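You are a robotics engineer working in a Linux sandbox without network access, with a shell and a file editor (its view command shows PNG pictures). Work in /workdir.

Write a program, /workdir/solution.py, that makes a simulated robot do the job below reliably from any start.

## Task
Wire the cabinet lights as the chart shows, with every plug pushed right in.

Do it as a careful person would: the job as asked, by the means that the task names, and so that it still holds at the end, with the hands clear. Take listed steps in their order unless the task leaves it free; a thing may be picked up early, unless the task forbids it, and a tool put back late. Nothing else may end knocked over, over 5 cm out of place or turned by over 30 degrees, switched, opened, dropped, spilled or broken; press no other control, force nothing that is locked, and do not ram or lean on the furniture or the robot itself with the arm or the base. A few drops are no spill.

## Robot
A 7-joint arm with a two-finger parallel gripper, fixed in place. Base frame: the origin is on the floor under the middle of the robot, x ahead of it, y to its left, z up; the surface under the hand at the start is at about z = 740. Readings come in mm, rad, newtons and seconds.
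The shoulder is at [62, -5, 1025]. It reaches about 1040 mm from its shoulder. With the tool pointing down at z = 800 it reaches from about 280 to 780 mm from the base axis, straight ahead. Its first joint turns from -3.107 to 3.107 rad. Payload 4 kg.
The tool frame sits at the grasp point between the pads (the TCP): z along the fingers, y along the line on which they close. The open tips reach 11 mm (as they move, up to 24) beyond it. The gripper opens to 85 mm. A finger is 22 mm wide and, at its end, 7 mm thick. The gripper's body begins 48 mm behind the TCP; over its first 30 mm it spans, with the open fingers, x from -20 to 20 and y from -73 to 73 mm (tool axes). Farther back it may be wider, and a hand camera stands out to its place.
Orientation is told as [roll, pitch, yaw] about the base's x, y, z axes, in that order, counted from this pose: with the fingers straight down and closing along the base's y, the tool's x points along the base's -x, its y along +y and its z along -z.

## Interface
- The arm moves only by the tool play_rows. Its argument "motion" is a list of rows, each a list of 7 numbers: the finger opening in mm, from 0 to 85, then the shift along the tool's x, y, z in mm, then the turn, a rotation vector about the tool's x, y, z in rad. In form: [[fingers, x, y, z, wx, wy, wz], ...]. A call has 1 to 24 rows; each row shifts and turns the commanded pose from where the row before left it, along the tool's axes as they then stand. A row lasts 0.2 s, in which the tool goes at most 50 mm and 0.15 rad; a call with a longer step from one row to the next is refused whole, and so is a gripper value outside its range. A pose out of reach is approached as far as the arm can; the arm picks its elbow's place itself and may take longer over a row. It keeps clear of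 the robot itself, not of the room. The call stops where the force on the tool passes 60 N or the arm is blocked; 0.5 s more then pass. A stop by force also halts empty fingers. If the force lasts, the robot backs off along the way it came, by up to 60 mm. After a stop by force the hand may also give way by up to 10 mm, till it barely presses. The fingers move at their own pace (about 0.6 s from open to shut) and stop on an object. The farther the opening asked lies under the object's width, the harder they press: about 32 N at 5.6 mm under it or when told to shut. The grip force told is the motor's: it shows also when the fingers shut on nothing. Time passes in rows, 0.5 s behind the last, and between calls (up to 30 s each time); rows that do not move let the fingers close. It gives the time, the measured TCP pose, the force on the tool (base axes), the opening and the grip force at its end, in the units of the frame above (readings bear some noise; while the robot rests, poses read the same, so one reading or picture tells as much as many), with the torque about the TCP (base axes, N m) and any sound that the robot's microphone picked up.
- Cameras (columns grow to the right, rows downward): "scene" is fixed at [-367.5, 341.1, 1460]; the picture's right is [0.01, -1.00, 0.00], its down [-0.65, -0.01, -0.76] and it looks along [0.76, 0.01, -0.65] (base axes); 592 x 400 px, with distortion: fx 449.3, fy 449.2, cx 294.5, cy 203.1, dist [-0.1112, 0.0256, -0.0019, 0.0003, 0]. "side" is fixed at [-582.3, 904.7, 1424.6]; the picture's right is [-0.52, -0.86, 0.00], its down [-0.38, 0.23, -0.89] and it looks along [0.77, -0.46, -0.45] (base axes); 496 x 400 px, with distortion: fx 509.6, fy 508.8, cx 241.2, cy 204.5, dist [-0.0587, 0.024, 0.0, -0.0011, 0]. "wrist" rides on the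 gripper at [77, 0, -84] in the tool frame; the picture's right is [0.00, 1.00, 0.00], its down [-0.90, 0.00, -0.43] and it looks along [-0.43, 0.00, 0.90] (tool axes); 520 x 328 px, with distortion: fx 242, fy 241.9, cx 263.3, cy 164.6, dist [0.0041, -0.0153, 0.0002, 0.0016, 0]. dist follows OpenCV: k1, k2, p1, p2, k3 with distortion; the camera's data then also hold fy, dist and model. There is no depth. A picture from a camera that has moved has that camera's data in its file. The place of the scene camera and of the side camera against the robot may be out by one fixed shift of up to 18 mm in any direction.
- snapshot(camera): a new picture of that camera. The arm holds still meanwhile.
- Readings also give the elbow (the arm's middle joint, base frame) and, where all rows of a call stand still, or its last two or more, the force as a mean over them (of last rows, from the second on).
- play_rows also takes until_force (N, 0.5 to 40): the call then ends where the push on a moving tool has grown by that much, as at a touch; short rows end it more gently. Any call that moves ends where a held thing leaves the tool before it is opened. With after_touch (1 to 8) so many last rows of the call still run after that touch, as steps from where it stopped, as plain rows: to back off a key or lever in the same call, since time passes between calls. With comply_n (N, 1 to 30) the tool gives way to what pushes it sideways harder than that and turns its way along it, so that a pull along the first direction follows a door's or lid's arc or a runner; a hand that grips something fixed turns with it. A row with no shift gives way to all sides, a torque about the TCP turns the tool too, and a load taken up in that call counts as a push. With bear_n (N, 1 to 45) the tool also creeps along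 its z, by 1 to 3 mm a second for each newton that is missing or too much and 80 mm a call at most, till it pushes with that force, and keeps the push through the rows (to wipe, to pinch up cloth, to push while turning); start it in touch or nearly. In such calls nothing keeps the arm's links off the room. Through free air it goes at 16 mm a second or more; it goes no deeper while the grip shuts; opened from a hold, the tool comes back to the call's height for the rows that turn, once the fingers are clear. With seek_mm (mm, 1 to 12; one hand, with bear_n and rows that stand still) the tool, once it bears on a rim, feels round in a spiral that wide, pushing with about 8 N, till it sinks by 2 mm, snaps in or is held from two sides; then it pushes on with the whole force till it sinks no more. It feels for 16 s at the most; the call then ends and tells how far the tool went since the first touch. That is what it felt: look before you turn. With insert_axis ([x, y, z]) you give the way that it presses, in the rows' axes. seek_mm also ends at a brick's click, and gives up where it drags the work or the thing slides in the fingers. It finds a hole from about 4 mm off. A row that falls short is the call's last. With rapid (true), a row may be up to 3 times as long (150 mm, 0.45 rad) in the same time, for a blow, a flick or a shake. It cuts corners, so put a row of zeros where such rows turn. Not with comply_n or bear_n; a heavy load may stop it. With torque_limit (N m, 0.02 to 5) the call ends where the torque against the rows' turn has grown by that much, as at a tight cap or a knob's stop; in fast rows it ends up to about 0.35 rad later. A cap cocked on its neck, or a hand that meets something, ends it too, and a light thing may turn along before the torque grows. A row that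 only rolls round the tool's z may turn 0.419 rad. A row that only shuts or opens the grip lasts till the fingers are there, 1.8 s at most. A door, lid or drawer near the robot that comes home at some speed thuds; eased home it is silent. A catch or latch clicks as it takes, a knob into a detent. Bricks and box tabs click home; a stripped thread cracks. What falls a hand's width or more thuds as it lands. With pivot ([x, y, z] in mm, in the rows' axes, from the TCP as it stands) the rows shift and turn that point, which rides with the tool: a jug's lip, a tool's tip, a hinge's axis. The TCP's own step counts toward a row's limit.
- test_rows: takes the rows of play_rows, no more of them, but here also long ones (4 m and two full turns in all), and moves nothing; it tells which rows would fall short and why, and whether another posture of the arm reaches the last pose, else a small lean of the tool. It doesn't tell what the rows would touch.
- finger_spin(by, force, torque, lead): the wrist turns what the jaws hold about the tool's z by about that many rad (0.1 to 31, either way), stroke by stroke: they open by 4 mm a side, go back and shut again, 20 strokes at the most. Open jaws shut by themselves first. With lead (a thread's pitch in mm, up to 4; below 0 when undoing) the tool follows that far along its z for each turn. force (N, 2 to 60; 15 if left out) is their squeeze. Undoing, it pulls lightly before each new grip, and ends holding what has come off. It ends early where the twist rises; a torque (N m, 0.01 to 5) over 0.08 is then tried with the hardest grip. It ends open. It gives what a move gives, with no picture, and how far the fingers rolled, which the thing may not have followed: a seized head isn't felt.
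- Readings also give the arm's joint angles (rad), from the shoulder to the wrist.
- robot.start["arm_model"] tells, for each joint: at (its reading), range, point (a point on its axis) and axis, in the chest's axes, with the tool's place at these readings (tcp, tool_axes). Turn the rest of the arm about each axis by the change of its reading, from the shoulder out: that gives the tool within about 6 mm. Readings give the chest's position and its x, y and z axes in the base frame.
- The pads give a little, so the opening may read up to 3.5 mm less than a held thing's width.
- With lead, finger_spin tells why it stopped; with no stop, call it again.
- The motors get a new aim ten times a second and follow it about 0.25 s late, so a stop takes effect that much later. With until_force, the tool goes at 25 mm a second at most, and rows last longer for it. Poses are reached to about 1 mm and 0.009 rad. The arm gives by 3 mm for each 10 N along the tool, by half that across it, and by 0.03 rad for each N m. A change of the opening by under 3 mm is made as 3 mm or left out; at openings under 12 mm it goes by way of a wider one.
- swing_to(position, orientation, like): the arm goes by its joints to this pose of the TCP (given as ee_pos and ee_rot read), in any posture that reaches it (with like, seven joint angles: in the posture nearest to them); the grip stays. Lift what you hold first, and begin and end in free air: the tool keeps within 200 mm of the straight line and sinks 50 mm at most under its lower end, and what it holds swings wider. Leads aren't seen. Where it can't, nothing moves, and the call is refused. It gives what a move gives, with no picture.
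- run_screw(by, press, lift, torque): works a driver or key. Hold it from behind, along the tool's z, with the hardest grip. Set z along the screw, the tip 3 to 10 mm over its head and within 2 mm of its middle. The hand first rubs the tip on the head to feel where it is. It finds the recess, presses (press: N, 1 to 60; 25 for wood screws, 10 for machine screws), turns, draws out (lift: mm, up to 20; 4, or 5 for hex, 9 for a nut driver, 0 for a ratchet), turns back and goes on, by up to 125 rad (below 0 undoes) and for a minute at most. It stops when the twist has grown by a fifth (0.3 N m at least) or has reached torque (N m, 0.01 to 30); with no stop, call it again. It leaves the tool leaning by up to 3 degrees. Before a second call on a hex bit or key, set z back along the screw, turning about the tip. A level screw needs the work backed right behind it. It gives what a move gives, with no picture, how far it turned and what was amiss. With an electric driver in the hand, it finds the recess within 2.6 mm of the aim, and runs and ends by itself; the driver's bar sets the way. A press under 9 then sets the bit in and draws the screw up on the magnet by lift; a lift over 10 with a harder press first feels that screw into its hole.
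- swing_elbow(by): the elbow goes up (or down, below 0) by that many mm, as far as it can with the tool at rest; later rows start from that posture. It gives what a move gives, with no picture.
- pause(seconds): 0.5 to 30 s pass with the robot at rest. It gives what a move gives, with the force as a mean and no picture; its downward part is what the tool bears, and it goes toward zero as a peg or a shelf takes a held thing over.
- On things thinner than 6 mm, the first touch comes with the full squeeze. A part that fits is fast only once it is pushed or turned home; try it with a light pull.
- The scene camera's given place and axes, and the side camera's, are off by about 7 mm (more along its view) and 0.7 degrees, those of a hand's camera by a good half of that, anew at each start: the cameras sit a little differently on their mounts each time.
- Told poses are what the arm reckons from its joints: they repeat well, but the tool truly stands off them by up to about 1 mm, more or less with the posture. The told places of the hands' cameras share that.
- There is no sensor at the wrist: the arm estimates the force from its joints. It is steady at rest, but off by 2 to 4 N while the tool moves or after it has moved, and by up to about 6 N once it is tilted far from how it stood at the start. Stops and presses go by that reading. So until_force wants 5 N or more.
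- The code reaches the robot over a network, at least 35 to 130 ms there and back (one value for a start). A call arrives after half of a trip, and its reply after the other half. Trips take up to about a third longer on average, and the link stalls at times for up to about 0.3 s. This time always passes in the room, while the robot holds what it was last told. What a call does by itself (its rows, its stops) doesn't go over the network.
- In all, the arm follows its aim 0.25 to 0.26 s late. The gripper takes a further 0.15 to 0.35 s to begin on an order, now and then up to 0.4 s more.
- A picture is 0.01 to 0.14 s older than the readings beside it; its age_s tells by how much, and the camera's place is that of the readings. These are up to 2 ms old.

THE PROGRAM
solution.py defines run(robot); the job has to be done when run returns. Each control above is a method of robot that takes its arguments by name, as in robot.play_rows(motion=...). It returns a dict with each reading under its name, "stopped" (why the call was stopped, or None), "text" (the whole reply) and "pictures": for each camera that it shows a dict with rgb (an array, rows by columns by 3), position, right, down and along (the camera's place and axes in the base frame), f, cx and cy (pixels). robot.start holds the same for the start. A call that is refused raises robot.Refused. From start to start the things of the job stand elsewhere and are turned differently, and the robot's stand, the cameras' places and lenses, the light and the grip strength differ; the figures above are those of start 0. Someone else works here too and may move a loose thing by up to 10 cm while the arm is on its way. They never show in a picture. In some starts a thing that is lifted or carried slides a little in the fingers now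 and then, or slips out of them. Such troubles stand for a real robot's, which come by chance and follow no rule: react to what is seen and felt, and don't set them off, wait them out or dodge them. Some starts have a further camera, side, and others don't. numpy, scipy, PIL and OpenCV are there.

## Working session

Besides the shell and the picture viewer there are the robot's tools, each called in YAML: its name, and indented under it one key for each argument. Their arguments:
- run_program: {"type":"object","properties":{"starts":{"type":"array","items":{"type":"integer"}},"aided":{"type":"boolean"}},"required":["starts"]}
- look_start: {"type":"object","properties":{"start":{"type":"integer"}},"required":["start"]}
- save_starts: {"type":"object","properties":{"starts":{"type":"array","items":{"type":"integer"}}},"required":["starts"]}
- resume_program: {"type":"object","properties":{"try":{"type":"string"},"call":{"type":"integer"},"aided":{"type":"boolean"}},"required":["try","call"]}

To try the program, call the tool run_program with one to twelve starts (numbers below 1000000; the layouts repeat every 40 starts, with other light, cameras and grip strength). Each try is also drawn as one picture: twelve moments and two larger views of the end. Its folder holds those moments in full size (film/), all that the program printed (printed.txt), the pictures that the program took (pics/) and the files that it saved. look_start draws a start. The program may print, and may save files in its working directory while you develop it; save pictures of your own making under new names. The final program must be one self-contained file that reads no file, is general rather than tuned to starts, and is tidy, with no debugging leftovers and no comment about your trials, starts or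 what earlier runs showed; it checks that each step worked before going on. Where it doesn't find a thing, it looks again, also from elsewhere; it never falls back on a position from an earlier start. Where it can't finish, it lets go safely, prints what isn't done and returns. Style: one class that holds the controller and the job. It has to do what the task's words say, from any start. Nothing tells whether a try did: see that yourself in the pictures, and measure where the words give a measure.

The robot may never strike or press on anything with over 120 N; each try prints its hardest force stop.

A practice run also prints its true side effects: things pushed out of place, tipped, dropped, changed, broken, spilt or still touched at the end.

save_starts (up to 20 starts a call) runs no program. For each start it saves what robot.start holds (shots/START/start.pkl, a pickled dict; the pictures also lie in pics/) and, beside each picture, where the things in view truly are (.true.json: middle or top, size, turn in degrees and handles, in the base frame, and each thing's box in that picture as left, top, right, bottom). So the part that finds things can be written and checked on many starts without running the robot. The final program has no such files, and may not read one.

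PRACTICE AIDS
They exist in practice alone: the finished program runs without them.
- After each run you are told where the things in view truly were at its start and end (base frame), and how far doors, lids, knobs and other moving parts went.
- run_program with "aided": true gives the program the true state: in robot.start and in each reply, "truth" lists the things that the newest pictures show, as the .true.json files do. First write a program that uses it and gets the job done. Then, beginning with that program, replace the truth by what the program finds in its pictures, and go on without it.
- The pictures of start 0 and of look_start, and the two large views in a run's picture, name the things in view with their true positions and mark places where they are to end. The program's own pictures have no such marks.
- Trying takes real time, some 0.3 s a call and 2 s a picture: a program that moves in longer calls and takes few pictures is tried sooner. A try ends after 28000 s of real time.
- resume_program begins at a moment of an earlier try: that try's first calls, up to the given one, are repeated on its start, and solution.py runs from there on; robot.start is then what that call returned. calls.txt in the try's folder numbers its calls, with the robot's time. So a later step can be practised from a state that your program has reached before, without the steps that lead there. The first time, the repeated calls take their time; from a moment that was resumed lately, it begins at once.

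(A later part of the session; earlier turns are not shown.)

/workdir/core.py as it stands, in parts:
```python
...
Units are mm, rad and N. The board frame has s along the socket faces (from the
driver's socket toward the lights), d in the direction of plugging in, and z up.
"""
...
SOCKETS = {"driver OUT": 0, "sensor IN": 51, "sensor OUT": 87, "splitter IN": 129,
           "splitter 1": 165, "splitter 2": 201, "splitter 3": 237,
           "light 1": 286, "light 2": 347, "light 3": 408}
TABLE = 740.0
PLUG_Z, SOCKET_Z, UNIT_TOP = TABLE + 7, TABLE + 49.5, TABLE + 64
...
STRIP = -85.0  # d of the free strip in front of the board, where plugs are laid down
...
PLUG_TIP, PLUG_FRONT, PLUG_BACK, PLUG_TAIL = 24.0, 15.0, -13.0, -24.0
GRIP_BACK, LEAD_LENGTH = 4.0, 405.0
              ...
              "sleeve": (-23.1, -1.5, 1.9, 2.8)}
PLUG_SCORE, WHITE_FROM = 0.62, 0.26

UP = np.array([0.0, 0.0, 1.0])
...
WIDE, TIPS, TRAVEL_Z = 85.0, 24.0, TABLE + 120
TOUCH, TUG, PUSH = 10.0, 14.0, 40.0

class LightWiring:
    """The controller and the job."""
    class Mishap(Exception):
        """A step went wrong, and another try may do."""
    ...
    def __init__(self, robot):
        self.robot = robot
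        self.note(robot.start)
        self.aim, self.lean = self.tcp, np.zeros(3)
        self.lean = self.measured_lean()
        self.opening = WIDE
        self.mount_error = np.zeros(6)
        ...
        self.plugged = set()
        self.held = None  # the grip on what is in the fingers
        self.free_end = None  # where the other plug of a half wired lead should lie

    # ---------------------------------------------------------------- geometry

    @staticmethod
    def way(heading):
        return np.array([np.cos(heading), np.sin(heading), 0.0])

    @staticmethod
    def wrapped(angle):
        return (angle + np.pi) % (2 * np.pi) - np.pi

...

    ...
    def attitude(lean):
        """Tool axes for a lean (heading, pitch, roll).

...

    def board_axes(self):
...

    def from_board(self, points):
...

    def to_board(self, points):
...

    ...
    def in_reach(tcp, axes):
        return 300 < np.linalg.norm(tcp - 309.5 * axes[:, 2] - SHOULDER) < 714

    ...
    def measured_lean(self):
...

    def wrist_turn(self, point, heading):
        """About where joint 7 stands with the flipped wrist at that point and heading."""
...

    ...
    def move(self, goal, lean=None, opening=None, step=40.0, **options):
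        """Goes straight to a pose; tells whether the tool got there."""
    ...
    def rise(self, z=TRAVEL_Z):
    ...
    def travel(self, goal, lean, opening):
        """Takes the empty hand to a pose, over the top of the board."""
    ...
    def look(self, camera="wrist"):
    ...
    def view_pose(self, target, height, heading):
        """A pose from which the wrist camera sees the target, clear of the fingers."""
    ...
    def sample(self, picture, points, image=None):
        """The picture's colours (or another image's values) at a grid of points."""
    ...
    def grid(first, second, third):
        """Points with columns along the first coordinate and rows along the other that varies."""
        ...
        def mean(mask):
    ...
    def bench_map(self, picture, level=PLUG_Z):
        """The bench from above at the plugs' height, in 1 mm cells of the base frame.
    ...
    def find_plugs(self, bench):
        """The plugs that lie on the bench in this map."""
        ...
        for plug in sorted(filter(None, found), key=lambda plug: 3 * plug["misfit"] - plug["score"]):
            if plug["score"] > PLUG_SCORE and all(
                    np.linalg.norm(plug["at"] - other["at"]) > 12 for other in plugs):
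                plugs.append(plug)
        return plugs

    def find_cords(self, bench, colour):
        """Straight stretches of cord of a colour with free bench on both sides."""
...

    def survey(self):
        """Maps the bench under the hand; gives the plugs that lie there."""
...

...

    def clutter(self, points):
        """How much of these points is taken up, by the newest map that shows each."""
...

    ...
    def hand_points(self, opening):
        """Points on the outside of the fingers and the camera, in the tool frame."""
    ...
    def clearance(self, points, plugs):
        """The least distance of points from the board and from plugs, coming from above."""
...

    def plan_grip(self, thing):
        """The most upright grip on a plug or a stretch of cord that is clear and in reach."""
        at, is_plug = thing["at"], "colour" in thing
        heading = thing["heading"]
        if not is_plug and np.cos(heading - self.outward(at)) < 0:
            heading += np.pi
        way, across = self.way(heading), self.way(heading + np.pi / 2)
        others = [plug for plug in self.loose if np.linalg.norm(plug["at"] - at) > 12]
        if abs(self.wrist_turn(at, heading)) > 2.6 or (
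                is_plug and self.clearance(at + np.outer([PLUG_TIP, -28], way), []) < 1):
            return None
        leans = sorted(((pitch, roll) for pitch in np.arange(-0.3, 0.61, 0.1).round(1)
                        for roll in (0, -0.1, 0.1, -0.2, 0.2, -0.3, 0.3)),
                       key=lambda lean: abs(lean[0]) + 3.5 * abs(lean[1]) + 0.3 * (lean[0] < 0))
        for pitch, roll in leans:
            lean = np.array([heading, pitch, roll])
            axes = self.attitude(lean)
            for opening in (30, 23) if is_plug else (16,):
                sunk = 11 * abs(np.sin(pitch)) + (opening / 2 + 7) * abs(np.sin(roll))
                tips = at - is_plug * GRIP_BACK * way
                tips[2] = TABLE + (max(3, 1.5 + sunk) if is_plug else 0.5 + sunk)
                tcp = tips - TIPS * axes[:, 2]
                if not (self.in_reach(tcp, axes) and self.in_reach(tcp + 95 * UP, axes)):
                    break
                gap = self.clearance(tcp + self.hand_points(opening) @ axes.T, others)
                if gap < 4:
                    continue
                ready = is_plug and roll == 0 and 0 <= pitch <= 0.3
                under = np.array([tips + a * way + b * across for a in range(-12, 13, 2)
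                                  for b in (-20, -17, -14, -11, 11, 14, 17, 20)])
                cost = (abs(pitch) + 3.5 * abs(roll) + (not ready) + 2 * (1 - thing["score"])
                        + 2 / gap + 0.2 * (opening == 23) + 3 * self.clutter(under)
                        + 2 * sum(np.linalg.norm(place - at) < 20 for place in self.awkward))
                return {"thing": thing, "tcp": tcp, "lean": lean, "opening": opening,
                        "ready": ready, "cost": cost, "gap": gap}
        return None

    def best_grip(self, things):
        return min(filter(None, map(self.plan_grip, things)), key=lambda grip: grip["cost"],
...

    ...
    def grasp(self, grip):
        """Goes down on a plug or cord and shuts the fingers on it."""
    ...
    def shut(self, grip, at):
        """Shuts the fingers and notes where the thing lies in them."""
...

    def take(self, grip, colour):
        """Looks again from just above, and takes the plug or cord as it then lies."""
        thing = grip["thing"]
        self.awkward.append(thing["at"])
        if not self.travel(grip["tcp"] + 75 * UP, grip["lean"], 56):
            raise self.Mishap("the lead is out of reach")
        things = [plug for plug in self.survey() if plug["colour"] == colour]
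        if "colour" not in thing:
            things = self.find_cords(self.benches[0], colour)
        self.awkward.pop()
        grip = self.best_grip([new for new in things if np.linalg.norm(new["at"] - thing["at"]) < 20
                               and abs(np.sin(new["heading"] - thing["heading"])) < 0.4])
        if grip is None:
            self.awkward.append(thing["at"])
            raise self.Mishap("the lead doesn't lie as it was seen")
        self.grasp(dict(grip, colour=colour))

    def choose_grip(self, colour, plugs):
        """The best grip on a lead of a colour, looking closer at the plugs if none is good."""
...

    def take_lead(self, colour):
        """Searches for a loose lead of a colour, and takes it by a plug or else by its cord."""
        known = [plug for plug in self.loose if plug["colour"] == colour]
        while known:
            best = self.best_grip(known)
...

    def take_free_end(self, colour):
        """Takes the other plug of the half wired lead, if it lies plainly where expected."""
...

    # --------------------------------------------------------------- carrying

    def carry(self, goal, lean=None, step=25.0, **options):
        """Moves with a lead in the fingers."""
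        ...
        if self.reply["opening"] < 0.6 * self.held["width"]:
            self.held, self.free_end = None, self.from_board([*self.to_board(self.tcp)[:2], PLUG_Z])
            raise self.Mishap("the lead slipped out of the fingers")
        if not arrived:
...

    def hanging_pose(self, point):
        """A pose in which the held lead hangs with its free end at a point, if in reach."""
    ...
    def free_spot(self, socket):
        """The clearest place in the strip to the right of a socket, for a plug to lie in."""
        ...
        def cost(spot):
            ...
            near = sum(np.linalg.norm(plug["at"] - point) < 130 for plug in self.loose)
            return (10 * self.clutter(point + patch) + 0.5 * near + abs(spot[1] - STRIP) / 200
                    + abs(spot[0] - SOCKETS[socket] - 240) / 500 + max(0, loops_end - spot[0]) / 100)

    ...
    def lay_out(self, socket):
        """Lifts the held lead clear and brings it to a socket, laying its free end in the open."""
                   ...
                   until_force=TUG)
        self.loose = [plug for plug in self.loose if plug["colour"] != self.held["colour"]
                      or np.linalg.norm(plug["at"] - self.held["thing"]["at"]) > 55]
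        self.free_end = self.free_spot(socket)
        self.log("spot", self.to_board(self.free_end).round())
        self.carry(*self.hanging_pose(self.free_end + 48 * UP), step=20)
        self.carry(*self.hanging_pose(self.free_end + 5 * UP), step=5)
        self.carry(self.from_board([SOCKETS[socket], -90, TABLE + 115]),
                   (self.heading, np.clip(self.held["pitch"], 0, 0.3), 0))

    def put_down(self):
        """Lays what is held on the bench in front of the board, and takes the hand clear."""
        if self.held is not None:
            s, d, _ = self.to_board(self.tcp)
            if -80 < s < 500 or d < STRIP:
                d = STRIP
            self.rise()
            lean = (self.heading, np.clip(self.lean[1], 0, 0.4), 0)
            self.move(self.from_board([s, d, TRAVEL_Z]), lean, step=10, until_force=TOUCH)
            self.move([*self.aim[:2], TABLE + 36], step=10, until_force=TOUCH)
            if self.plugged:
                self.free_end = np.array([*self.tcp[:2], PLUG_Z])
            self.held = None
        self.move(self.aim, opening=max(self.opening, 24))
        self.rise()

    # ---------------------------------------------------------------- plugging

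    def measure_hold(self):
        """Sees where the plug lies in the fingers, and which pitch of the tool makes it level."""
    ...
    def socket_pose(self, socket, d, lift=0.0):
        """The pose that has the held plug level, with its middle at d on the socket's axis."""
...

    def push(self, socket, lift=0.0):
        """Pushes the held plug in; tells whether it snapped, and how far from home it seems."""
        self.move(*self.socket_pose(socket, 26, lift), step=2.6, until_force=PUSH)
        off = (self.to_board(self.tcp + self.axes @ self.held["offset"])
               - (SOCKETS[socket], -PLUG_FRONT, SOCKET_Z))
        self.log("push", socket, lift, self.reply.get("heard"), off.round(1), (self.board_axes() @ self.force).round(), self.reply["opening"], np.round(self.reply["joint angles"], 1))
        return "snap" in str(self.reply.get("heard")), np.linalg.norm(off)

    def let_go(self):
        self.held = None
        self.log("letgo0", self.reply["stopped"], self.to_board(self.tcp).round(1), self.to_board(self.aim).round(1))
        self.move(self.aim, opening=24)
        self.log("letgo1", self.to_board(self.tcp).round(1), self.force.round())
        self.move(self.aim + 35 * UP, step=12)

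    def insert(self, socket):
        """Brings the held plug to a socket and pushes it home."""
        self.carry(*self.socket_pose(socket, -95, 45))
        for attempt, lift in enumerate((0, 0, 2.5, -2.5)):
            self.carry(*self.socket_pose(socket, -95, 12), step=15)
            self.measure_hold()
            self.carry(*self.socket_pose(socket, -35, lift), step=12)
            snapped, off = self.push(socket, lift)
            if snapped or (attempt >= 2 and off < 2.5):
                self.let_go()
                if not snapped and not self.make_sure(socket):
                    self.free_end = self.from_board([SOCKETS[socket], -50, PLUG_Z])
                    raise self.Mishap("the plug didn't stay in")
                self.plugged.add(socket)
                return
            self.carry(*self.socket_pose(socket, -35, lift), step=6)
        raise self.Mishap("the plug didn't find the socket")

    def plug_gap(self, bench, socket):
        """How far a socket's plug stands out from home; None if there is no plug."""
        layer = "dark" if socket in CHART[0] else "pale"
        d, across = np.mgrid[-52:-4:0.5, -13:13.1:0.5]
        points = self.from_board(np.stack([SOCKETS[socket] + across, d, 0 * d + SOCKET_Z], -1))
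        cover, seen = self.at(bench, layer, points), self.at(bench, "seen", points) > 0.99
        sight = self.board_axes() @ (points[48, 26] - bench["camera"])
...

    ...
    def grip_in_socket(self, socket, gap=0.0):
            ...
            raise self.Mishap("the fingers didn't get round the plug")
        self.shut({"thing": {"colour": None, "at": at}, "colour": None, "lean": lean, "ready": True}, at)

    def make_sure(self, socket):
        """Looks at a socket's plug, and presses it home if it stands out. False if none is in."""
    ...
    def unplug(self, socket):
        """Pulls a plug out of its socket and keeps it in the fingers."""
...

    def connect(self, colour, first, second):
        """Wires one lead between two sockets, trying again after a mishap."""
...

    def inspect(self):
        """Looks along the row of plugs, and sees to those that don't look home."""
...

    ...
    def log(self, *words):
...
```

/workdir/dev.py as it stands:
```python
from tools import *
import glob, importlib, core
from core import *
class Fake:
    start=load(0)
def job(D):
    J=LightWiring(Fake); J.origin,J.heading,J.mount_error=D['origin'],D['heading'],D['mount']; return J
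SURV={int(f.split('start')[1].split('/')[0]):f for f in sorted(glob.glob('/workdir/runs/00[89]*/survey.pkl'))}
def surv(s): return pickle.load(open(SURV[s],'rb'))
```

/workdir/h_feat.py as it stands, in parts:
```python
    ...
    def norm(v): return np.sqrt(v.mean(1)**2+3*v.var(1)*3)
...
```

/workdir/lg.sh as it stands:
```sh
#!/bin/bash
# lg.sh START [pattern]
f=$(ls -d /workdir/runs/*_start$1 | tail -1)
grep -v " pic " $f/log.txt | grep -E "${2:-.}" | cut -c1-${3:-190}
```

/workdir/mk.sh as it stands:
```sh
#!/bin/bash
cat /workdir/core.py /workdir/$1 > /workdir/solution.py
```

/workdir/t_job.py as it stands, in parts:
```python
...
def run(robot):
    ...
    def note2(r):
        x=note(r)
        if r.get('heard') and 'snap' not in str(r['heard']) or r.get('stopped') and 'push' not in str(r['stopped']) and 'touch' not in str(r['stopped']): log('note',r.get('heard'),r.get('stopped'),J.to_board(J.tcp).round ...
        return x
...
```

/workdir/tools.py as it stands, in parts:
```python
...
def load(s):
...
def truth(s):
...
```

View /workdir/tmp/a.png

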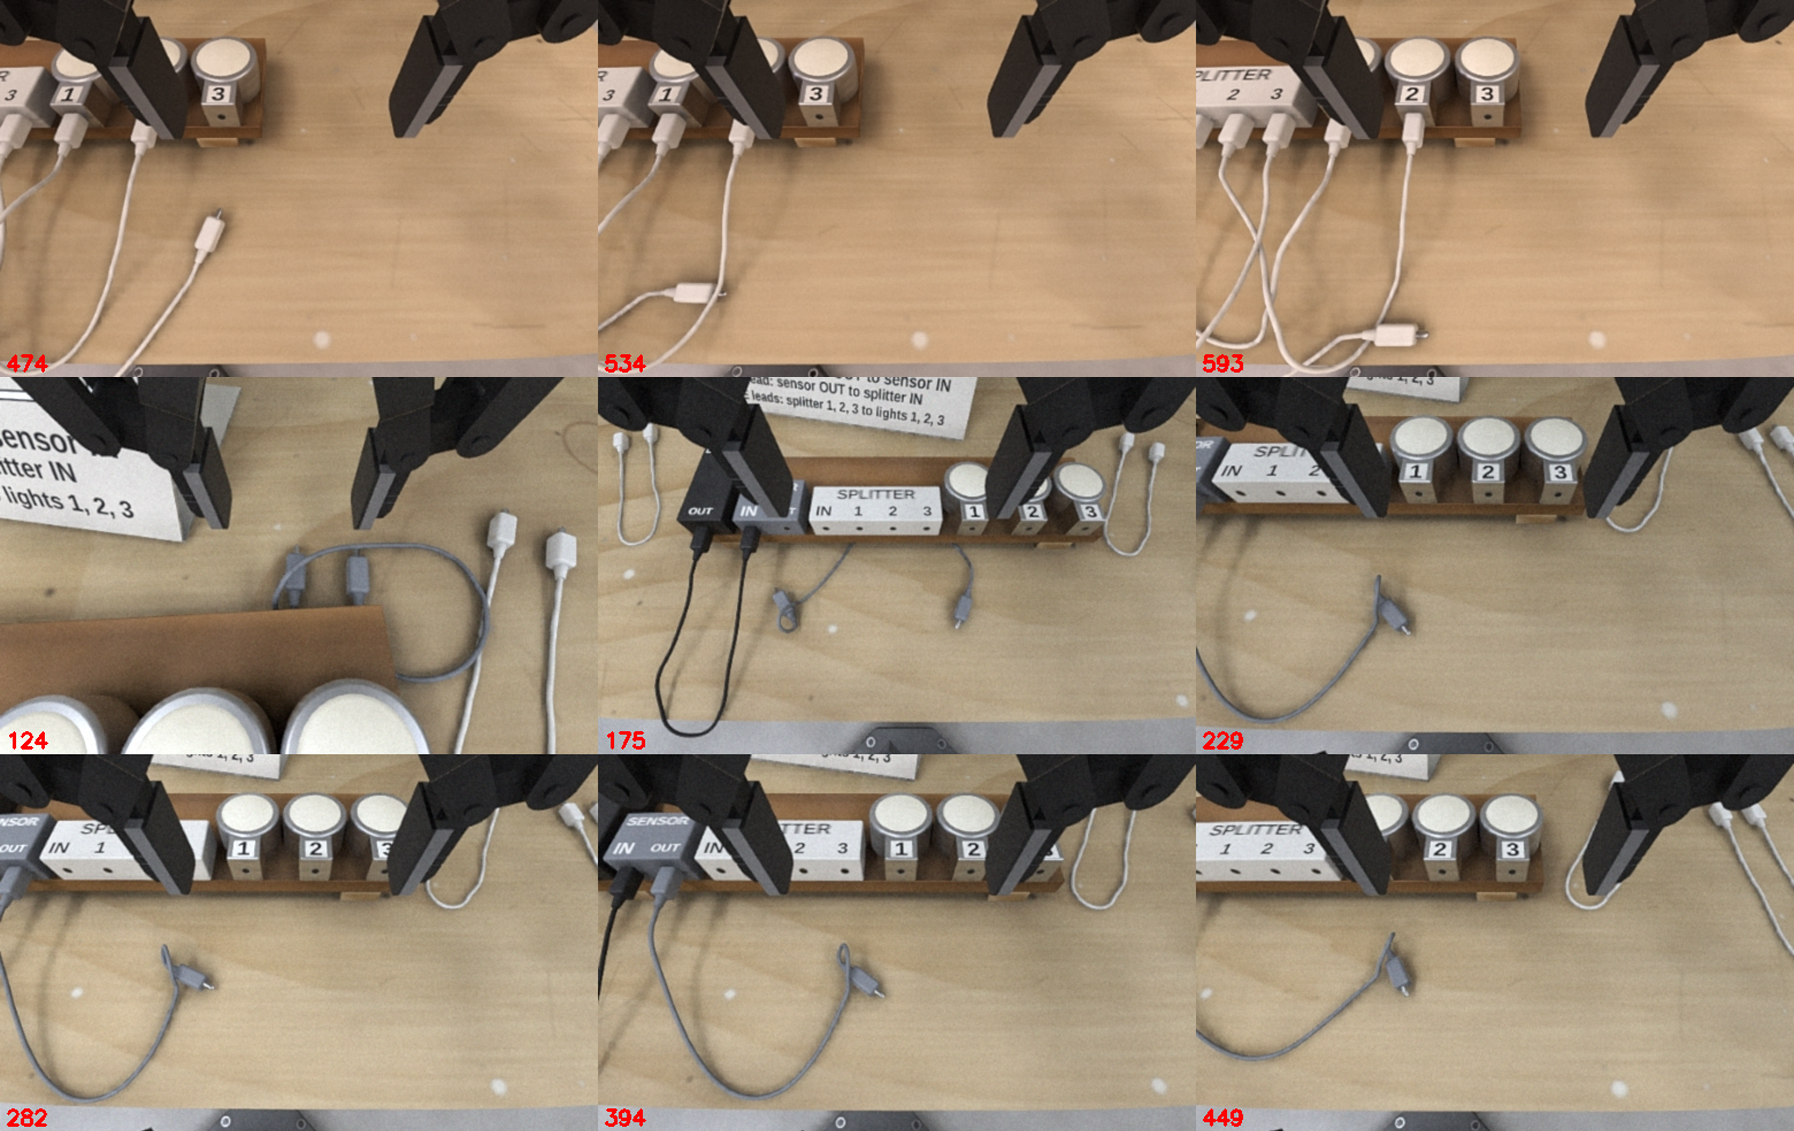

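```bash
cd /workdir && cat > st.py <<'E'
import glob,re,sys,numpy as np
run=sys.argv[1]
num=lambda s:[float(x) for x in re.findall(r'-?\d+\.?\d*',s)]
for f in sorted(glob.glob(f'runs/{run}_start*/log.txt')):
    L=open(f).read().splitlines(); H=[];P=[];G=[];F=[];spot=None
    for l in L:
        w=l.split()
        if w[1]=='hold':
            v=num(l); H.append((v[0],v[5]-v[1],v[6]-v[3],v[7]-v[4],v[8]))
        if w[1]=='push':
            v=num(l[l.index('['):]); P.append(v[:3]+['snap' in l])
        if w[1]=='gap': G.append(num(l)[-4:-1])
    H=np.array(H);P=np.array(P);G=np.array(G)
    odd=[tuple(h.round(2).tolist()) for h in H if abs(h[1])>2.6 or abs(h[2])>2.1 or abs(h[3])>.1 or h[4]<-10]
    print(f.split('/')[1],'T',L[-1].split()[0],'holds',len(H),'miss',int((P[:,3]==0).sum()),'slide %.1f'%np.median(P[:,1]),'gaps',G[:,0].min(),G[:,0].max(),'mf',G[:,1].max(),'odd',odd)
E
python st.py 019; grep -h letgo runs/019_start2/log.txt | cut -c1-20,150-260 | head -4;  grep -h -A1 letgo0 runs/019_start2/log.txt | sed 's/stopped in.*got//' | head -30; python - <<'E'
from dev import *
B=pickle.load(open('tmp/boards.pkl','rb'))
out=[]
for s in range(40):
    b=B[s]; h=b[3] if abs(b[3])<4 else np.radians(b[3]); 
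    J=LightWiring(Fake); J.heading=h; J.origin=np.array([b[1],b[2],0])-55*J.way(h)-205*J.way(h-np.pi/2)
    for t in truth(s):
        if 'plug' in t['name']: out.append((s,*J.to_board(t['centre'])[:2]))
out=np.array(out); print(np.percentile(out[:,2],[0,1,5,50,95,100]).round()); print(out[out[:,2]<40].round().astype(int).tolist())
E
```

```text
019_start0 T 1738 holds 31 miss 0 slide 1.8 gaps -1.5 0.75 mf 0.021 odd []
019_start10 T 651 holds 11 miss 0 slide 2.2 gaps -1.5 1.0 mf 0.024 odd [(430.0, -0.8, -0.5, -0.2, -8.6)]
019_start11 T 462 holds 10 miss 0 slide 3.3 gaps -1.0 0.75 mf 0.025 odd []
019_start14 T 1603 holds 29 miss 0 slide 1.8 gaps -1.25 0.5 mf 0.02 odd [(165.0, 1.7, 2.3, 0.58, -8.9), (218.0, 3.7, 0.5, 0.0, -7.0)]
019_start2 T 465 holds 10 miss 0 slide 1.8 gaps -0.75 0.75 mf 0.029 odd []
019_start3 T 490 holds 10 miss 0 slide 1.9 gaps -1.25 0.5 mf 0.017 odd []
019_start35 T 607 holds 10 miss 0 slide 3.5 gaps -1.0 0.25 mf 0.043 odd [(417.0, 0.55, -1.0, -0.18, -8.2)]
019_start4 T 465 holds 10 miss 0 slide 2.0 gaps -0.5 0.5 mf 0.022 odd []
019_start5 T 486 holds 10 miss 0 slide 2.6 gaps -1.0 0.5 mf 0.015 odd []
019_start7 T 957 holds 19 miss 0 slide 1.6 gaps -1.5 0.75 mf 0.032 odd [(942.0, 2.5, -0.6, 0.14, -4.0)]
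019_start8 T 490 holds 10 miss 0 slide 3.6 gaps -1.0 0.5 mf 0.018 odd []
019_start9 T 481 holds 10 miss 0 slide 1.1 gaps -0.75 0.25 mf 0.019 odd []
87 letgo0 stopped ine tool got [ -1.2 -16.1 809.1] [ -1.2 -16.1 809.1]
88 letgo1 [ -1.1 -16
115 letgo0 stopped ihe tool got [ 50.2 -15.9 808.3] [ 50.2 -15.9 808.3]
116 letgo1 [ 50.3 -1
87 letgo0  [ -1.2 -16.1 809.1] [ -1.2 -16.1 809.1]
88 letgo1 [ -1.1 -16.1 809. ] [-0. -2. -2.]
--
115 letgo0  [ 50.2 -15.9 808.3] [ 50.2 -15.9 808.3]
116 letgo1 [ 50.3 -15.2 807.3] [ 2. -2.  2.]
--
168 letgo0  [ 86.1 -15.8 809.5] [ 86.1 -15.8 809.5]
170 letgo1 [ 86.1 -15.8 809.6] [ 1. -3.  1.]
--
196 letgo0  [128.2 -22.2 810.7] [128.2 -22.2 810.7]
197 letgo1 [128.1 -21.1 810.6] [-0. -1.  1.]
--
250 letgo0  [164.2 -23.1 809.7] [164.2 -23.1 809.7]
251 letgo1 [164.5 -22.2 809.7] [-1. -2.  1.]
--
280 letgo0 stopped in row 24: the arm was blocked; the commanded pose is now the measured one [285.4 -14.1 807.8] [285.4 -14.1 807.8]
281 letgo1 [286.1 -13.3 807.1] [-1. -0.  1.]
--
332 letgo0  [200.2 -14.2 808.9] [200.2 -14.2 808.9]
334 letgo1 [200.3 -14.2 808.9] [-1. -1.  0.]
--
360 letgo0 None [346.2 -15.2 808.6] [347.  22. 809.]
362 letgo1 [344.3 -11.4 807.3] [-30. -18.   8.]
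--
424 letgo0 None [236.2 -13.1 809.3] [237.   24.4 808.8]
425 letgo1 [233.4 -11.  808.4] [-35. -20.   5.]
--
454 letgo0 stopped in row 24: the arm was blocked; the commanded pose is now the measured one [407.5 -14.7 808.9] [407.5 -14.7 808.9]
455 letgo1 [407.5 -14.1 808.5] [-0. -2.  1.]
[-68. -48. -38. 100. 206. 244.]
[[0, -86, 4], [0, -45, 21], [1, 485, -38], [1, 529, -41], [2, 433, -28], [2, 471, -3], [2, -237, 2], [2, -199, 25], [2, 555, 15], [2, 596, 25], [3, -3, -33], [3, 42, -33], [3, 650, -57], [3, 687, -34], [4, 478, 35], [4, 520, 20], [4, -205, 18], [4, -161, 20], [4, 675, -21], [4, 714, -41], [5, 455, -16], [5, 489, -44], [5, -289, 36], [5, 653, 34], [6, 621, -38], [6, 660, -19], [8, -97, -31], [8, -61, -30], [8, -195, -39], [8, -161, -3], [9, -196, -16], [9, -159, -40], [10, -169, 16], [11, 563, -3], [11, 606, -11], [11, 691, -48], [11, 732, -32], [12, -124, 13], [12, -80, 6], [12, 412, -43], [12, 457, -38], [12, 568, -11], [12, 610, -25], [13, -64, 37], [13, 679, -31], [13, 720, -47], [15, -211, 26], [15, -168, 18], [16, -90, 26], [16, -45, 28], [16, 501, 28], [16, 544, 22], [17, -71, 8], [17, -30, 20], [17, -166, -27], [17, -122, -23], [18, -125, 20], [18, -81, 21], [18, 416, -27], [18, 457, -12], [18, 560, -47], [18, 608, -22], [18, 671, 34], [19, -123, 18], [19, -81, 34], [20, -3, -21], [20, 33, -48], [20, 474, -9], [20, 515, -21], [20, -206, -4], [20, -163, 3], [20, 585, -39], [20, 629, -42], [21, -83, 16], [21, -40, 29], [22, -59, -29], [22, -16, -19], [22, 464, 35], [22, 501, 11], [22, 559, 31], [22, 600, 20], [23, -92, 13], [23, -43, 9], [24, 21, -24], [24, 65, -29], [24, 506, 31], [24, 550, 33], [24, 654, -20], [24, 698, -25], [26, -68, 38], [26, 450, 6], [26, 493, 13], [27, 395, -14], [27, 438, -12], [28, -136, -37], [28, -93, -31], [28, 563, -5], [28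, 606, 5], [29, -100, -34], [29, -62, -54], [29, 454, 7], [29, 498, 1], [29, -211, 3], [29, -169, 8], [30, -185, -21], [30, -149, 6], [30, 573, 27], [30, 607, 3], [31, 506, 27], [31, 545, 9], [31, -214, -27], [31, -170, -19], [31, 670, -10], [31, 713, -1], [32, 28, -68], [32, 67, -48], [32, 468, -40], [32, 503, -13], [33, 495, -10], [33, 537, 0], [33, -257, 35], [34, 701, 2], [34, 739, -11], [35, 480, -22], [35, 524, -22], [36, 469, 13], [36, 509, -3], [36, -219, -27], [36, -175, -31], [37, 683, -33], [37, 725, -18], [38, -227, -48], [38, -183, -55], [38, 561, -7], [38, 605, -19]]
```

```bash
cd /workdir && python - <<'E'
from dev import *
ims=[]
for s,t in ((14,165),(14,218),(7,942),(10,430),(35,417)):
    D=pickle.load(open(f'runs/019_start{s}/survey.pkl','rb')); p=min(D['pics'],key=lambda p:abs(p['t']-t)); im=np.ascontiguousarray(p['rgb'][::-1,::-1])
    ims.append(cv2.resize(im[10:230,185:335],None,fx=2.5,fy=2.5,interpolation=cv2.INTER_CUBIC))
grid(ims,5,'tmp/a.png')
E
./lg.sh 35 "grasp|spot|put_down|MISH|shut|survey" 170 | awk '$1>270'
```

```text
277 shut 14.0 [-4.1  0.  20. ] [1.1 0.4 0.4]
295 survey [536.  68. 976.] [('w', 599.0, 196.0, -3, 0.98), ('w', 643.0, 195.0, -3, 0.97), ('w', 688.0, 186.0, -1, 0.97), ('w', 732.0, 187.0, 0, 0.94)]
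299 survey [596. 179. 844.] [('w', 641.0, 194.0, -4, 0.93), ('w', 597.0, 195.0, -1, 0.9), ('w', 730.0, 187.0, -3, 0.87), ('w', 686.0, 186.0, -2, 0.88)]
299 grasp white [597. 195. 747.] [ 0.76  0.6  -0.1 ] 30 11.0 2.33
306 shut 14.4 [-1.7 -0.  29.4] [ 1.   0.8 -1.4]
327 spot [441. -85. 747.]
336 put_down [201. -90. 855.] True None None 14.4 [2. 0. 1.]
345 survey [ 421. -101.  956.] [('w', 423.0, -92.0, -54, 0.98), ('w', 198.0, -74.0, -22, 0.75)]
348 survey [423. -61. 935.] [('w', 422.0, -91.0, -54, 0.98), ('w', 195.0, -74.0, -22, 0.76)]
352 survey [418. -94. 842.] [('w', 423.0, -91.0, -55, 0.98)]
352 grasp white [423. -91. 747.] [6.11 0.   0.  ] 30 37.0 0.1
358 shut 14.0 [-4.1  0.6 20.3] [ 1.7 -0.1 -0. ]
378 spot [501. -85. 747.]
402 survey [501. -82. 895.] [('w', 473.0, -92.0, -45, 0.97)]
405 survey [470. -94. 842.] [('w', 475.0, -92.0, -48, 0.97)]
405 grasp white [475. -92. 747.] [6.22 0.   0.  ] 30 42.3 0.12
412 shut 14.0 [-4.3  0.2 20. ] [1.1 0.4 0.4]
430 survey [196. -45. 935.] []
434 survey [612. 111. 983.] [('w', 686.0, 186.0, 0, 0.97), ('w', 730.0, 187.0, 0, 0.94)]
436 survey [635. 133. 929.] [('w', 686.0, 186.0, 0, 0.97), ('w', 731.0, 187.0, 0, 0.96)]
438 survey [670. 126. 932.] [('w', 687.0, 186.0, 0, 0.97), ('w', 731.0, 187.0, -1, 0.97)]
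440 survey [639.  53. 951.] [('w', 686.0, 184.0, 0, 0.97), ('w', 730.0, 185.0, -1, 0.96), ('g', 901.0, -101.0, 91, 0.64)]
446 survey [683. 116. 843.] [('w', 685.0, 186.0, 0, 0.92), ('w', 729.0, 186.0, -2, 0.9)]
446 grasp None [685. 112. 742.] [ 0.87  0.6  -0.1 ] 16 47.2 2.14
452 shut 0.4 [ 2.8 -0.1 28.4] [ 2.   0.9 -0.4]
452 MISHAP the fingers didn't shut on the lead as expected
452 put_down [683.  99. 767.] False None None 0.4 [ 2.  1. -0.]
458 survey [646. 101. 989.] [('w', 730.0, 187.0, 0, 0.97), ('w', 685.0, 186.0, -1, 0.97)]
460 survey [670. 126. 934.] [('w', 729.0, 187.0, 0, 0.97), ('w', 685.0, 186.0, -1, 0.98)]
462 survey [634. 131. 929.] [('w', 685.0, 186.0, -2, 0.98), ('w', 730.0, 186.0, 0, 0.96)]
464 survey [675.  48. 955.] [('w', 685.0, 186.0, -1, 0.96), ('w', 729.0, 187.0, 0, 0.95)]
468 survey [638.  52. 950.] [('w', 686.0, 186.0, -2, 0.94), ('w', 730.0, 186.0, -1, 0.93), ('g', 900.0, -101.0, 94, 0.63)]
473 survey [684.  30. 842.] []
473 grasp None [685.  38. 742.] [0.7 0.4 0. ] 16 120.0 1.54
480 shut 2.0 [ 0.7 -0.1 26. ] [-0.2  1.   1.1]
500 spot [477. -85. 747.]
508 put_down [236. -91. 855.] True None None 2.0 [ 0. -0.  1.]
518 survey [ 458. -100.  956.] [('w', 424.0, -68.0, -56, 0.94), ('w', 382.0, -78.0, -62, 0.84)]
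521 survey [425. -38. 936.] [('w', 425.0, -67.0, -56, 0.95), ('w', 383.0, -78.0, -59, 0.84)]
525 survey [422. -69. 842.] [('w', 427.0, -67.0, -56, 0.96), ('w', 385.0, -78.0, -57, 0.82)]
525 grasp white [427. -67. 747.] [6.09 0.   0.  ] 30 6.3 0.4
532 shut 14.0 [-3.6 -0.7 20.7] [1.3 1.2 0.4]
551 spot [497. -85. 747.]
575 survey [497. -82. 894.] [('w', 461.0, -101.0, -49, 0.96)]
579 survey [ 458. -104.  842.] [('w', 461.0, -101.0, -49, 0.98)]
579 grasp white [ 461. -101.  747.] [6.21 0.   0.  ] 30 48.2 0.09
586 shut 14.0 [-3.7  0.4 19.8] [0.6 0.4 0.5]
```

View /workdir/tmp/a.png

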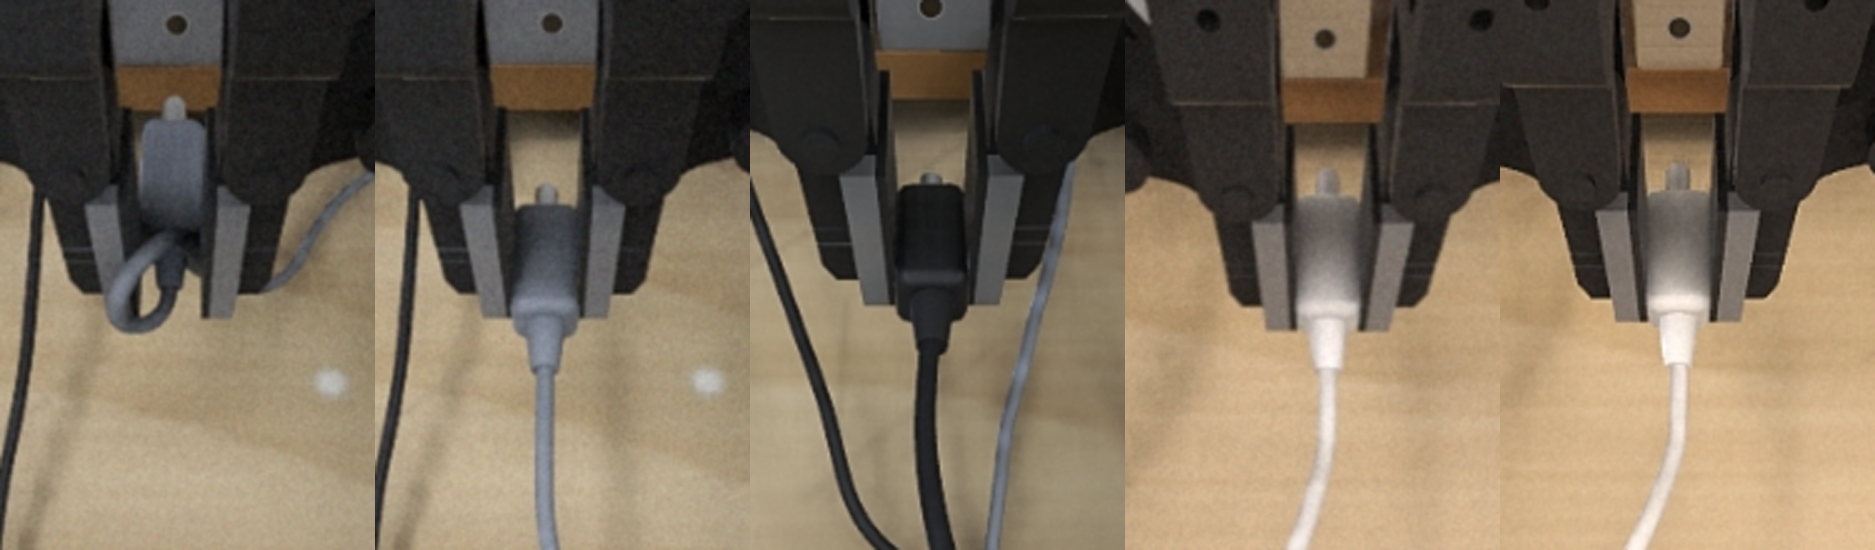

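```bash
cd /workdir && cp core.py tmp/core_v3.py && python - <<'E'
s=open('core.py').read()
def rep(a,b,n=1):
    global s
    assert s.count(a)==n,(s.count(a),a)
    s=s.replace(a,b)
def cut(a,b,new):
    global s
    i=s.index(a); j=s.index(b,i); s=s[:i]+new+s[j:]
rep("return 300 < np.linalg.norm","return 255 < np.linalg.norm")
rep("TOUCH, TUG, PUSH = 10.0, 14.0, 40.0","TOUCH, TUG, PUSHES = 10.0, 14.0, (28.0, 40.0)")
rep("PLUG_SCORE, WHITE_FROM = 0.62, 0.26","PLUG_SCORE, FAINT_SCORE, WHITE_FROM = 0.62, 0.45, 0.26")
rep('''        self.free_end = None  # where the other plug of a half wired lead should lie
''','''        self.traces = []  # where the lead in hand was laid down or fell, newest last
        self.strangers = []  # the plugs that lay about before its free end was laid down
''')
rep('''            if plug["score"] > PLUG_SCORE and all(''','''            if plug["score"] > FAINT_SCORE and all(''')
cut('    def survey(self):','    def clutter','''    def survey(self, least=PLUG_SCORE):
        """Maps the bench under the hand; gives the plugs that lie there."""
        bench = self.bench_map(self.look())
        found = self.find_plugs(bench)
        plugs = [plug for plug in found if plug["score"] > PLUG_SCORE]

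        def outdated(plug):
            ends = plug["at"] + np.outer([-28, 0, 24], self.way(plug["heading"]))
            return (self.at(bench, "seen", ends).min() > 0.99
                    or any(self.apart(plug, new) < 14 for new in plugs))

        self.loose = [plug for plug in self.loose if not outdated(plug)] + plugs
        self.benches = [bench] + self.benches[:7]
        self.log("survey", self.to_board(self.tcp).round(), [(p["colour"][0], *self.to_board(p["at"])[:2].round().tolist(), round(float(np.degrees(self.wrapped(p["heading"] - self.heading)))), round(float(p["score"]), 2)) for p in found])
        return [plug for plug in found if plug["score"] > least]

    def survey_at(self, target, height, least=PLUG_SCORE):
        self.travel(*self.view_pose(np.array(target), height, self.heading), WIDE)
        return self.survey(least)

''')
rep('''    @staticmethod
    def outward(point):''','''    @staticmethod
    def apart(thing, other):
        return np.linalg.norm(thing["at"] - other["at"])

    @staticmethod
    def outward(point):''')
rep('''all(
                    np.linalg.norm(plug["at"] - other["at"]) > 12 for other in plugs):''','''all(self.apart(plug, other) > 12 for other in plugs):''')
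cut('    def plan_grip','    def best_grip','''    def plan_grip(self, thing):
        """The most upright grip on a plug or a stretch of cord that is clear and in reach."""
        at, is_plug, heading = thing["at"], "colour" in thing, thing["heading"]
        way, across = self.way(heading), self.way(heading + np.pi / 2)
        if is_plug and self.clearance(at + np.outer([PLUG_TIP, -28], way), []) < 1:
            return None
        backward = (abs(self.wrist_turn(at, heading)) > 2.6 if is_plug
                    else np.cos(heading - self.outward(at)) < 0)
        others = [plug for plug in self.loose if self.apart(plug, thing) > 12]
        rolls = (0, -0.1, 0.1, -0.2, 0.2, -0.3, 0.3) if is_plug else (0,)
        leans = sorted(((pitch, roll) for pitch in np.arange(-0.3, 0.61, 0.1).round(1) for roll in rolls),
                       key=lambda lean: abs(lean[0]) + 3.5 * abs(lean[1]) + 0.3 * (lean[0] < 0))
        for pitch, roll in leans:
            lean = np.array([heading + np.pi * backward, pitch, roll])
            axes = self.attitude(lean)
            for opening in (30, 23) if is_plug else (16,):
                sunk = 11 * abs(np.sin(pitch)) + (opening / 2 + 7) * abs(np.sin(roll))
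                tips = at - is_plug * GRIP_BACK * way
                tips[2] = TABLE + (max(3, 1.5 + sunk) if is_plug else 0.5 + sunk)
                tcp = tips - TIPS * axes[:, 2]
                if not (self.in_reach(tcp, axes) and self.in_reach(tcp + 95 * UP, axes)):
                    break
                gap = self.clearance(tcp + self.hand_points(opening) @ axes.T, others)
                if gap < 4:
                    continue
                ready = is_plug and not backward and abs(roll) < 0.15 and -0.25 < pitch < 0.35
                under = np.array([tips + a * way + b * across for a in range(-12, 13, 2)
                                  for b in (-20, -17, -14, -11, 11, 14, 17, 20)])
                s, d, _ = self.to_board(at)
                cost = (abs(pitch) + 3.5 * abs(roll) + (not ready) + 2 * (1 - thing["score"])
                        + 2 / gap + 0.2 * (opening == 23) + 3 * self.clutter(under)
                        + 2 * sum(np.linalg.norm(place - at) < 20 for place in self.awkward)
                        - 0.6 * (d < -25 and 0 < s < 560))
                return {"thing": thing, "tcp": tcp, "lean": lean, "opening": opening, "ready": ready,
                        "backward": is_plug and backward, "cost": cost, "gap": gap}
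        return None

''')
cut('    def take(self','    def choose_grip','''    def take(self, grip, colour):
        """Looks again from just above, and takes the plug or cord as it then lies."""
        thing = grip["thing"]
        self.awkward.append(thing["at"])
        if not self.travel(grip["tcp"] + 75 * UP, grip["lean"], 56):
            raise self.Mishap("the lead is out of reach")
        things = [plug for plug in self.survey(FAINT_SCORE) if plug["colour"] == colour]
        if "colour" not in thing:
            things = self.find_cords(self.benches[0], colour)
        self.awkward.pop()
        grip = self.best_grip([new for new in things if self.apart(new, thing) < 20
                               and abs(np.sin(new["heading"] - thing["heading"])) < 0.4])
        if grip is None:
            self.awkward.append(thing["at"])
            raise self.Mishap("the lead doesn't lie as it was seen")
        self.grasp(dict(grip, colour=colour))

''')
rep('''        known = [plug for plug in self.loose if plug["colour"] == colour]
        while known:''','''        while self.traces:
            self.survey_at(self.traces.pop(), 260)
        known = [plug for plug in self.loose if plug["colour"] == colour]
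        while known:''')
cut('    def take_free_end','    # ---------------------------------------------------------------'+' carrying','''    def is_stranger(self, plug):
        """Whether a plug lay there before the lead was laid down, or lies beside its own twin."""
        def alike(other):
            return other["colour"] == plug["colour"] and np.cos(other["heading"] - plug["heading"]) > 0.95

        return (any(alike(other) and self.apart(plug, other) < 15 for other in self.strangers)
                or any(alike(other) and 25 < self.apart(plug, other) < 58 for other in self.loose))

    def take_free_end(self, colour, socket):
        """Takes the other plug of the lead that is in a socket, if it is plain which that is."""
        anchor, plugs = self.from_board([SOCKETS[socket], -30, PLUG_Z]), []
        for shift in (0, -100, 90, -200) if self.traces else ():
            seen = self.survey_at(self.traces[-1] + shift * self.board_axes()[0], 240, FAINT_SCORE)
            plugs = [old for old in plugs if all(self.apart(old, new) > 15 for new in seen)] + [
                plug for plug in seen if plug["colour"] == colour and not self.is_stranger(plug)
                and np.linalg.norm(plug["at"] - anchor) < LEAD_LENGTH]
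            best = max([plug["score"] for plug in plugs], default=0)
            if best > 0.75:
                break
        plugs = [plug for plug in plugs if plug["score"] > best - 0.15]
        grip = self.best_grip(plugs)
        if len(plugs) != 1 or grip is None or grip["cost"] > 3:
            return False
        self.take(grip, colour)
        return True

''')
rep('''            self.held, self.free_end = None, self.from_board([*self.to_board(self.tcp)[:2], PLUG_Z])
''','''            self.held = None
            self.traces.append(np.r_[self.tcp[:2], PLUG_Z])
''')
rep('''            return (10 * self.clutter(point + patch) + 0.5 * near + abs(spot[1] - STRIP) / 200
''','''            near += sum(np.linalg.norm(place - point) < 50 for place in self.awkward)
            return (10 * self.clutter(point + patch) + 0.5 * near + abs(spot[1] - STRIP) / 200
''')
cut('''        self.loose = [plug for plug in self.loose if plug["colour"] != self.held["colour"]''','    # ----------------------------------------------------------------'+' plugging','''        self.loose = [plug for plug in self.loose if plug["colour"] != self.held["colour"]
                      or self.apart(plug, self.held["thing"]) > 55]
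        spot = self.free_spot(socket)
        self.strangers, self.traces = self.loose[:], [spot]
        self.log("spot", self.to_board(spot).round())
        self.carry(*self.hanging_pose(spot + 48 * UP), step=20)
        self.carry(*self.hanging_pose(spot + 5 * UP), step=5)
        self.carry(self.from_board([SOCKETS[socket], -85, TABLE + 115]),
                   (self.heading, np.clip(self.held["pitch"], 0, 0.3), 0))

    def put_down(self):
        """Lays what is held on the bench in front of the board, and takes the hand clear."""
        if self.held is not None:
            s, d, _ = self.to_board(self.tcp)
            if -80 < s < 500 or d < STRIP:
                d = STRIP
            self.rise()
            lean = (self.heading + 1.8 * self.held["backward"], np.clip(self.lean[1], 0, 0.4), 0)
            self.move(self.from_board([s, d, TRAVEL_Z]), lean, step=10, until_force=TOUCH)
            self.move([*self.aim[:2], TABLE + 34], step=10, until_force=TOUCH)
            self.traces.append(np.r_[self.tcp[:2], PLUG_Z])
            self.held = None
        self.move(self.aim, opening=max(self.opening, 24))
        self.rise()

''')
cut('    def push(self','    def plug_gap','''    def push(self, socket, lift=0.0):
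        """Pushes the held plug in; tells whether it snapped, and how far from home it seems."""
        for force in PUSHES:
            loaded = self.move(*self.socket_pose(socket, 26, lift), step=2.6, until_force=force)
            snapped = "snap" in str(self.reply.get("heard"))
            self.log("stop", force, loaded, str(self.reply["stopped"])[:44], (self.board_axes() @ self.force).round(), round(self.measured_lean()[1] - self.held["pitch"], 3))
            if loaded:
                self.move(self.tcp, step=10)
            off = (self.to_board(self.tcp + self.axes @ self.held["offset"])
                   - (SOCKETS[socket], -PLUG_FRONT, SOCKET_Z))
            self.log("push", socket, lift, "snap" if snapped else None, off.round(1), (self.board_axes() @ self.force).round(), self.reply["opening"], np.round(self.reply["joint angles"], 1))
            if snapped or off[1] < -6.5 or abs(off[2] - lift) > 4:
                break
        return snapped, np.linalg.norm(off)

    def let_go(self):
        self.held = None
        self.move(self.aim, opening=24)
        self.move(self.aim + 35 * UP, step=12)

    def insert(self, socket):
        """Brings the held plug to a socket and pushes it home."""
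        self.carry(*self.socket_pose(socket, -85, 45))
        for attempt, lift in enumerate((0, 0, 2.5, -2.5)):
            self.carry(*self.socket_pose(socket, -85, 6), step=15)
            self.measure_hold()
            self.carry(*self.socket_pose(socket, -35, lift), step=12)
            snapped, off = self.push(socket, lift)
            if snapped or (attempt >= 2 and off < 2.5) or self.reply["opening"] < 8:
                self.let_go()
                if not snapped and not self.make_sure(socket):
                    self.traces.append(self.from_board([SOCKETS[socket], -50, PLUG_Z]))
                    raise self.Mishap("the plug didn't stay in")
                self.plugged.add(socket)
                return
            self.carry(*self.socket_pose(socket, -35, lift), step=6)
        raise self.Mishap("the plug didn't find the socket")

''')
rep('''        self.shut({"thing": {"colour": None, "at": at}, "colour": None, "lean": lean, "ready": True}, at)
''','''        self.shut({"thing": {"colour": None, "at": at}, "colour": None, "lean": lean,
                   "ready": True, "backward": False}, at)
''')
cut('    def connect','    def inspect','''    def advance(self, colour, first, second):
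        """Does the next step in wiring a lead: one plug goes in, or is laid ready for that."""
        taken, socket = self.plugged & {first, second}, first
        if taken == {first} and self.take_free_end(colour, first):
            socket = second
            self.carry(self.aim + 70 * UP)
        else:
            if taken:
                self.awkward += self.traces
                self.unplug(*taken)
            else:
                self.take_lead(colour)
            if not self.held["backward"]:
                self.lay_out(first)
        if self.held["ready"]:
            self.insert(socket)
        else:
            self.put_down()

    def connect(self, colour, first, second):
        """Wires one lead between two sockets, trying again after a mishap."""
        self.traces, self.awkward = [], []
        for _ in range(TRIES):
            if {first, second} <= self.plugged:
                return
            try:
                self.advance(colour, first, second)
            except self.Mishap as mishap:
                print(f"{colour} lead: {mishap}")
                self.log("MISHAP", mishap)
                self.put_down()
            except self.Unfinished as trouble:
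                print(f"{colour} lead: {trouble}")
                return

''')
rep("TOUCH, TUG, PUSHES = 10.0, 14.0, (28.0, 40.0)","TOUCH, TUG, PUSHES = 10.0, 14.0, (28.0, 40.0)\nTRIES = 12")
open('core.py','w').write(s)
E
grep -n "free_end\|PUSH\b" core.py; sed -i "s/and 'push' not in str(r\['stopped'\]) and 'touch' not in str(r\['stopped'\])/and 'snap' not in str(r.get('heard'))/; s/log('note',r.get('heard'),r.get('stopped'),/log('note',r.get('heard'),str(r.get('stopped'))[:60],/" t_job.py; ./mk.sh t_job.py; python -c "import solution"; cat > e_faint.py <<'E'
from dev import *
import sys
# faint plugs in the pictures of run 019: how many false ones
for s in (14,0,7):
    D=pickle.load(open(f'runs/019_start{s}/survey.pkl','rb')); J=job(D)
    for p in D['pics']:
        if p['hand'][2]<50 or p['t']<100 or p['t']>(800 if s==14 else 700) or 855<p['hand'][0][2]<885: continue
        J.plugged=p['plugged']; f=J.find_plugs(J.bench_map(p))
        w=[(q['colour'][0],*J.to_board(q['at'])[:2].round().tolist(),round(float(np.degrees(J.wrapped(q['heading']-J.heading)))),round(float(q['score']),2)) for q in f if q['score']<.75]
        if w: print(s,round(p['t']),round(p['hand'][0][2]),w)
E
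python e_faint.py
```

```text
781:    def take_free_end(self, colour, socket):
1001:        if taken == {first} and self.take_free_end(colour, first):
14 118 956 [('g', 389.0, 157.0, -3, 0.64)]
14 182 841 [('b', 88.0, -69.0, 49, 0.5)]
14 229 896 [('g', 262.0, -93.0, -137, 0.63), ('g', 384.0, -191.0, 86, 0.45), ('g', 272.0, -191.0, -91, 0.47), ('g', 526.0, -192.0, -89, 0.49), ('b', 314.0, -192.0, 91, 0.47)]
14 282 896 [('g', 233.0, -81.0, -119, 0.64), ('g', 258.0, -191.0, -91, 0.45), ('b', 300.0, -191.0, 91, 0.45)]
14 335 896 [('g', 265.0, -79.0, -134, 0.74), ('g', 287.0, -191.0, -91, 0.48), ('b', 361.0, -192.0, -94, 0.45), ('g', 551.0, -192.0, -90, 0.48), ('g', 215.0, -191.0, -92, 0.49), ('g', 251.0, -191.0, 89, 0.46)]
14 387 896 [('g', 248.0, -83.0, -131, 0.59), ('g', 272.0, -192.0, -91, 0.49)]
14 390 896 [('g', 245.0, -82.0, -127, 0.61), ('g', 323.0, -191.0, -91, 0.49), ('g', 261.0, -191.0, 89, 0.52)]
14 394 895 [('g', 251.0, -83.0, -132, 0.62), ('g', 330.0, -191.0, 85, 0.49)]
14 449 895 [('g', 303.0, -74.0, -148, 0.74)]
14 502 896 [('g', 292.0, -76.0, -143, 0.74), ('g', 302.0, -191.0, -91, 0.47), ('g', 254.0, -191.0, 90, 0.51)]
14 611 896 [('g', 440.0, -191.0, 88, 0.46), ('g', 329.0, -191.0, -91, 0.48), ('b', 372.0, -192.0, 91, 0.49)]
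14 692 896 [('g', 314.0, -191.0, 87, 0.46)]
14 782 896 [('g', 412.0, -191.0, -89, 0.54)]
0 472 896 [('w', 396.0, -91.0, -10, 0.75)]
7 472 955 [('g', 523.0, 97.0, -17, 0.7)]
7 476 842 [('g', 525.0, 99.0, -18, 0.73)]
```

```bash
cd /workdir && python - <<'E'
from dev import *
for f in sorted(glob.glob('runs/01[79]_start*/survey.pkl')):
    D=pickle.load(open(f,'rb')); J=job(D); E=[]
    for p in D['pics']:
        c=J.to_board(p['position'])
        if c[1]<-140 and p['position'][2]>950 and 100<c[0]<600 and len(E)<4:
            ds=np.arange(-100,-260,-1.); P=J.from_board(J.grid(c[0]+np.arange(-100,100,4.),ds,[740.]))
            rgb=J.sample(p,P)+1; w=np.median(np.log(rgb[...,0]/rgb[...,2]),1); v=np.median(rgb.mean(-1),1)
            k=np.argmax(w<w[:30].mean()-.2); E.append((int(ds[k]),v[k+2]>3))
    print(f.split('/')[1],[e[0] if e[1] else f'<{e[0]}' for e in E])
E
```

```text
017_start0 [-185, -185, -185, -185]
017_start1 [-185, -185, -185, -185]
017_start15 [-186, -186, -186, -186]
017_start22 [-185, -185, -186, -186]
017_start35 [-185, -185, -185, -185]
017_start6 [-185, -185, -186, -186]
019_start0 [-185, -185, -185, -185]
019_start10 [-185, -185, -186, -186]
019_start11 [-186, -186, -186, -186]
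019_start14 [-185, -185, -186, -185]
019_start2 [-186, -185, -186, -186]
019_start3 [-185, -185, -186, -186]
019_start35 [-185, -186, -185, -186]
019_start4 [-185, -185, -185, -185]
019_start5 [-185, -185, -185, -186]
019_start7 [-185, -185, '<-179', -185]
019_start8 [-186, -186, -186, -186]
019_start9 [-185, -185, -185, -185]
```

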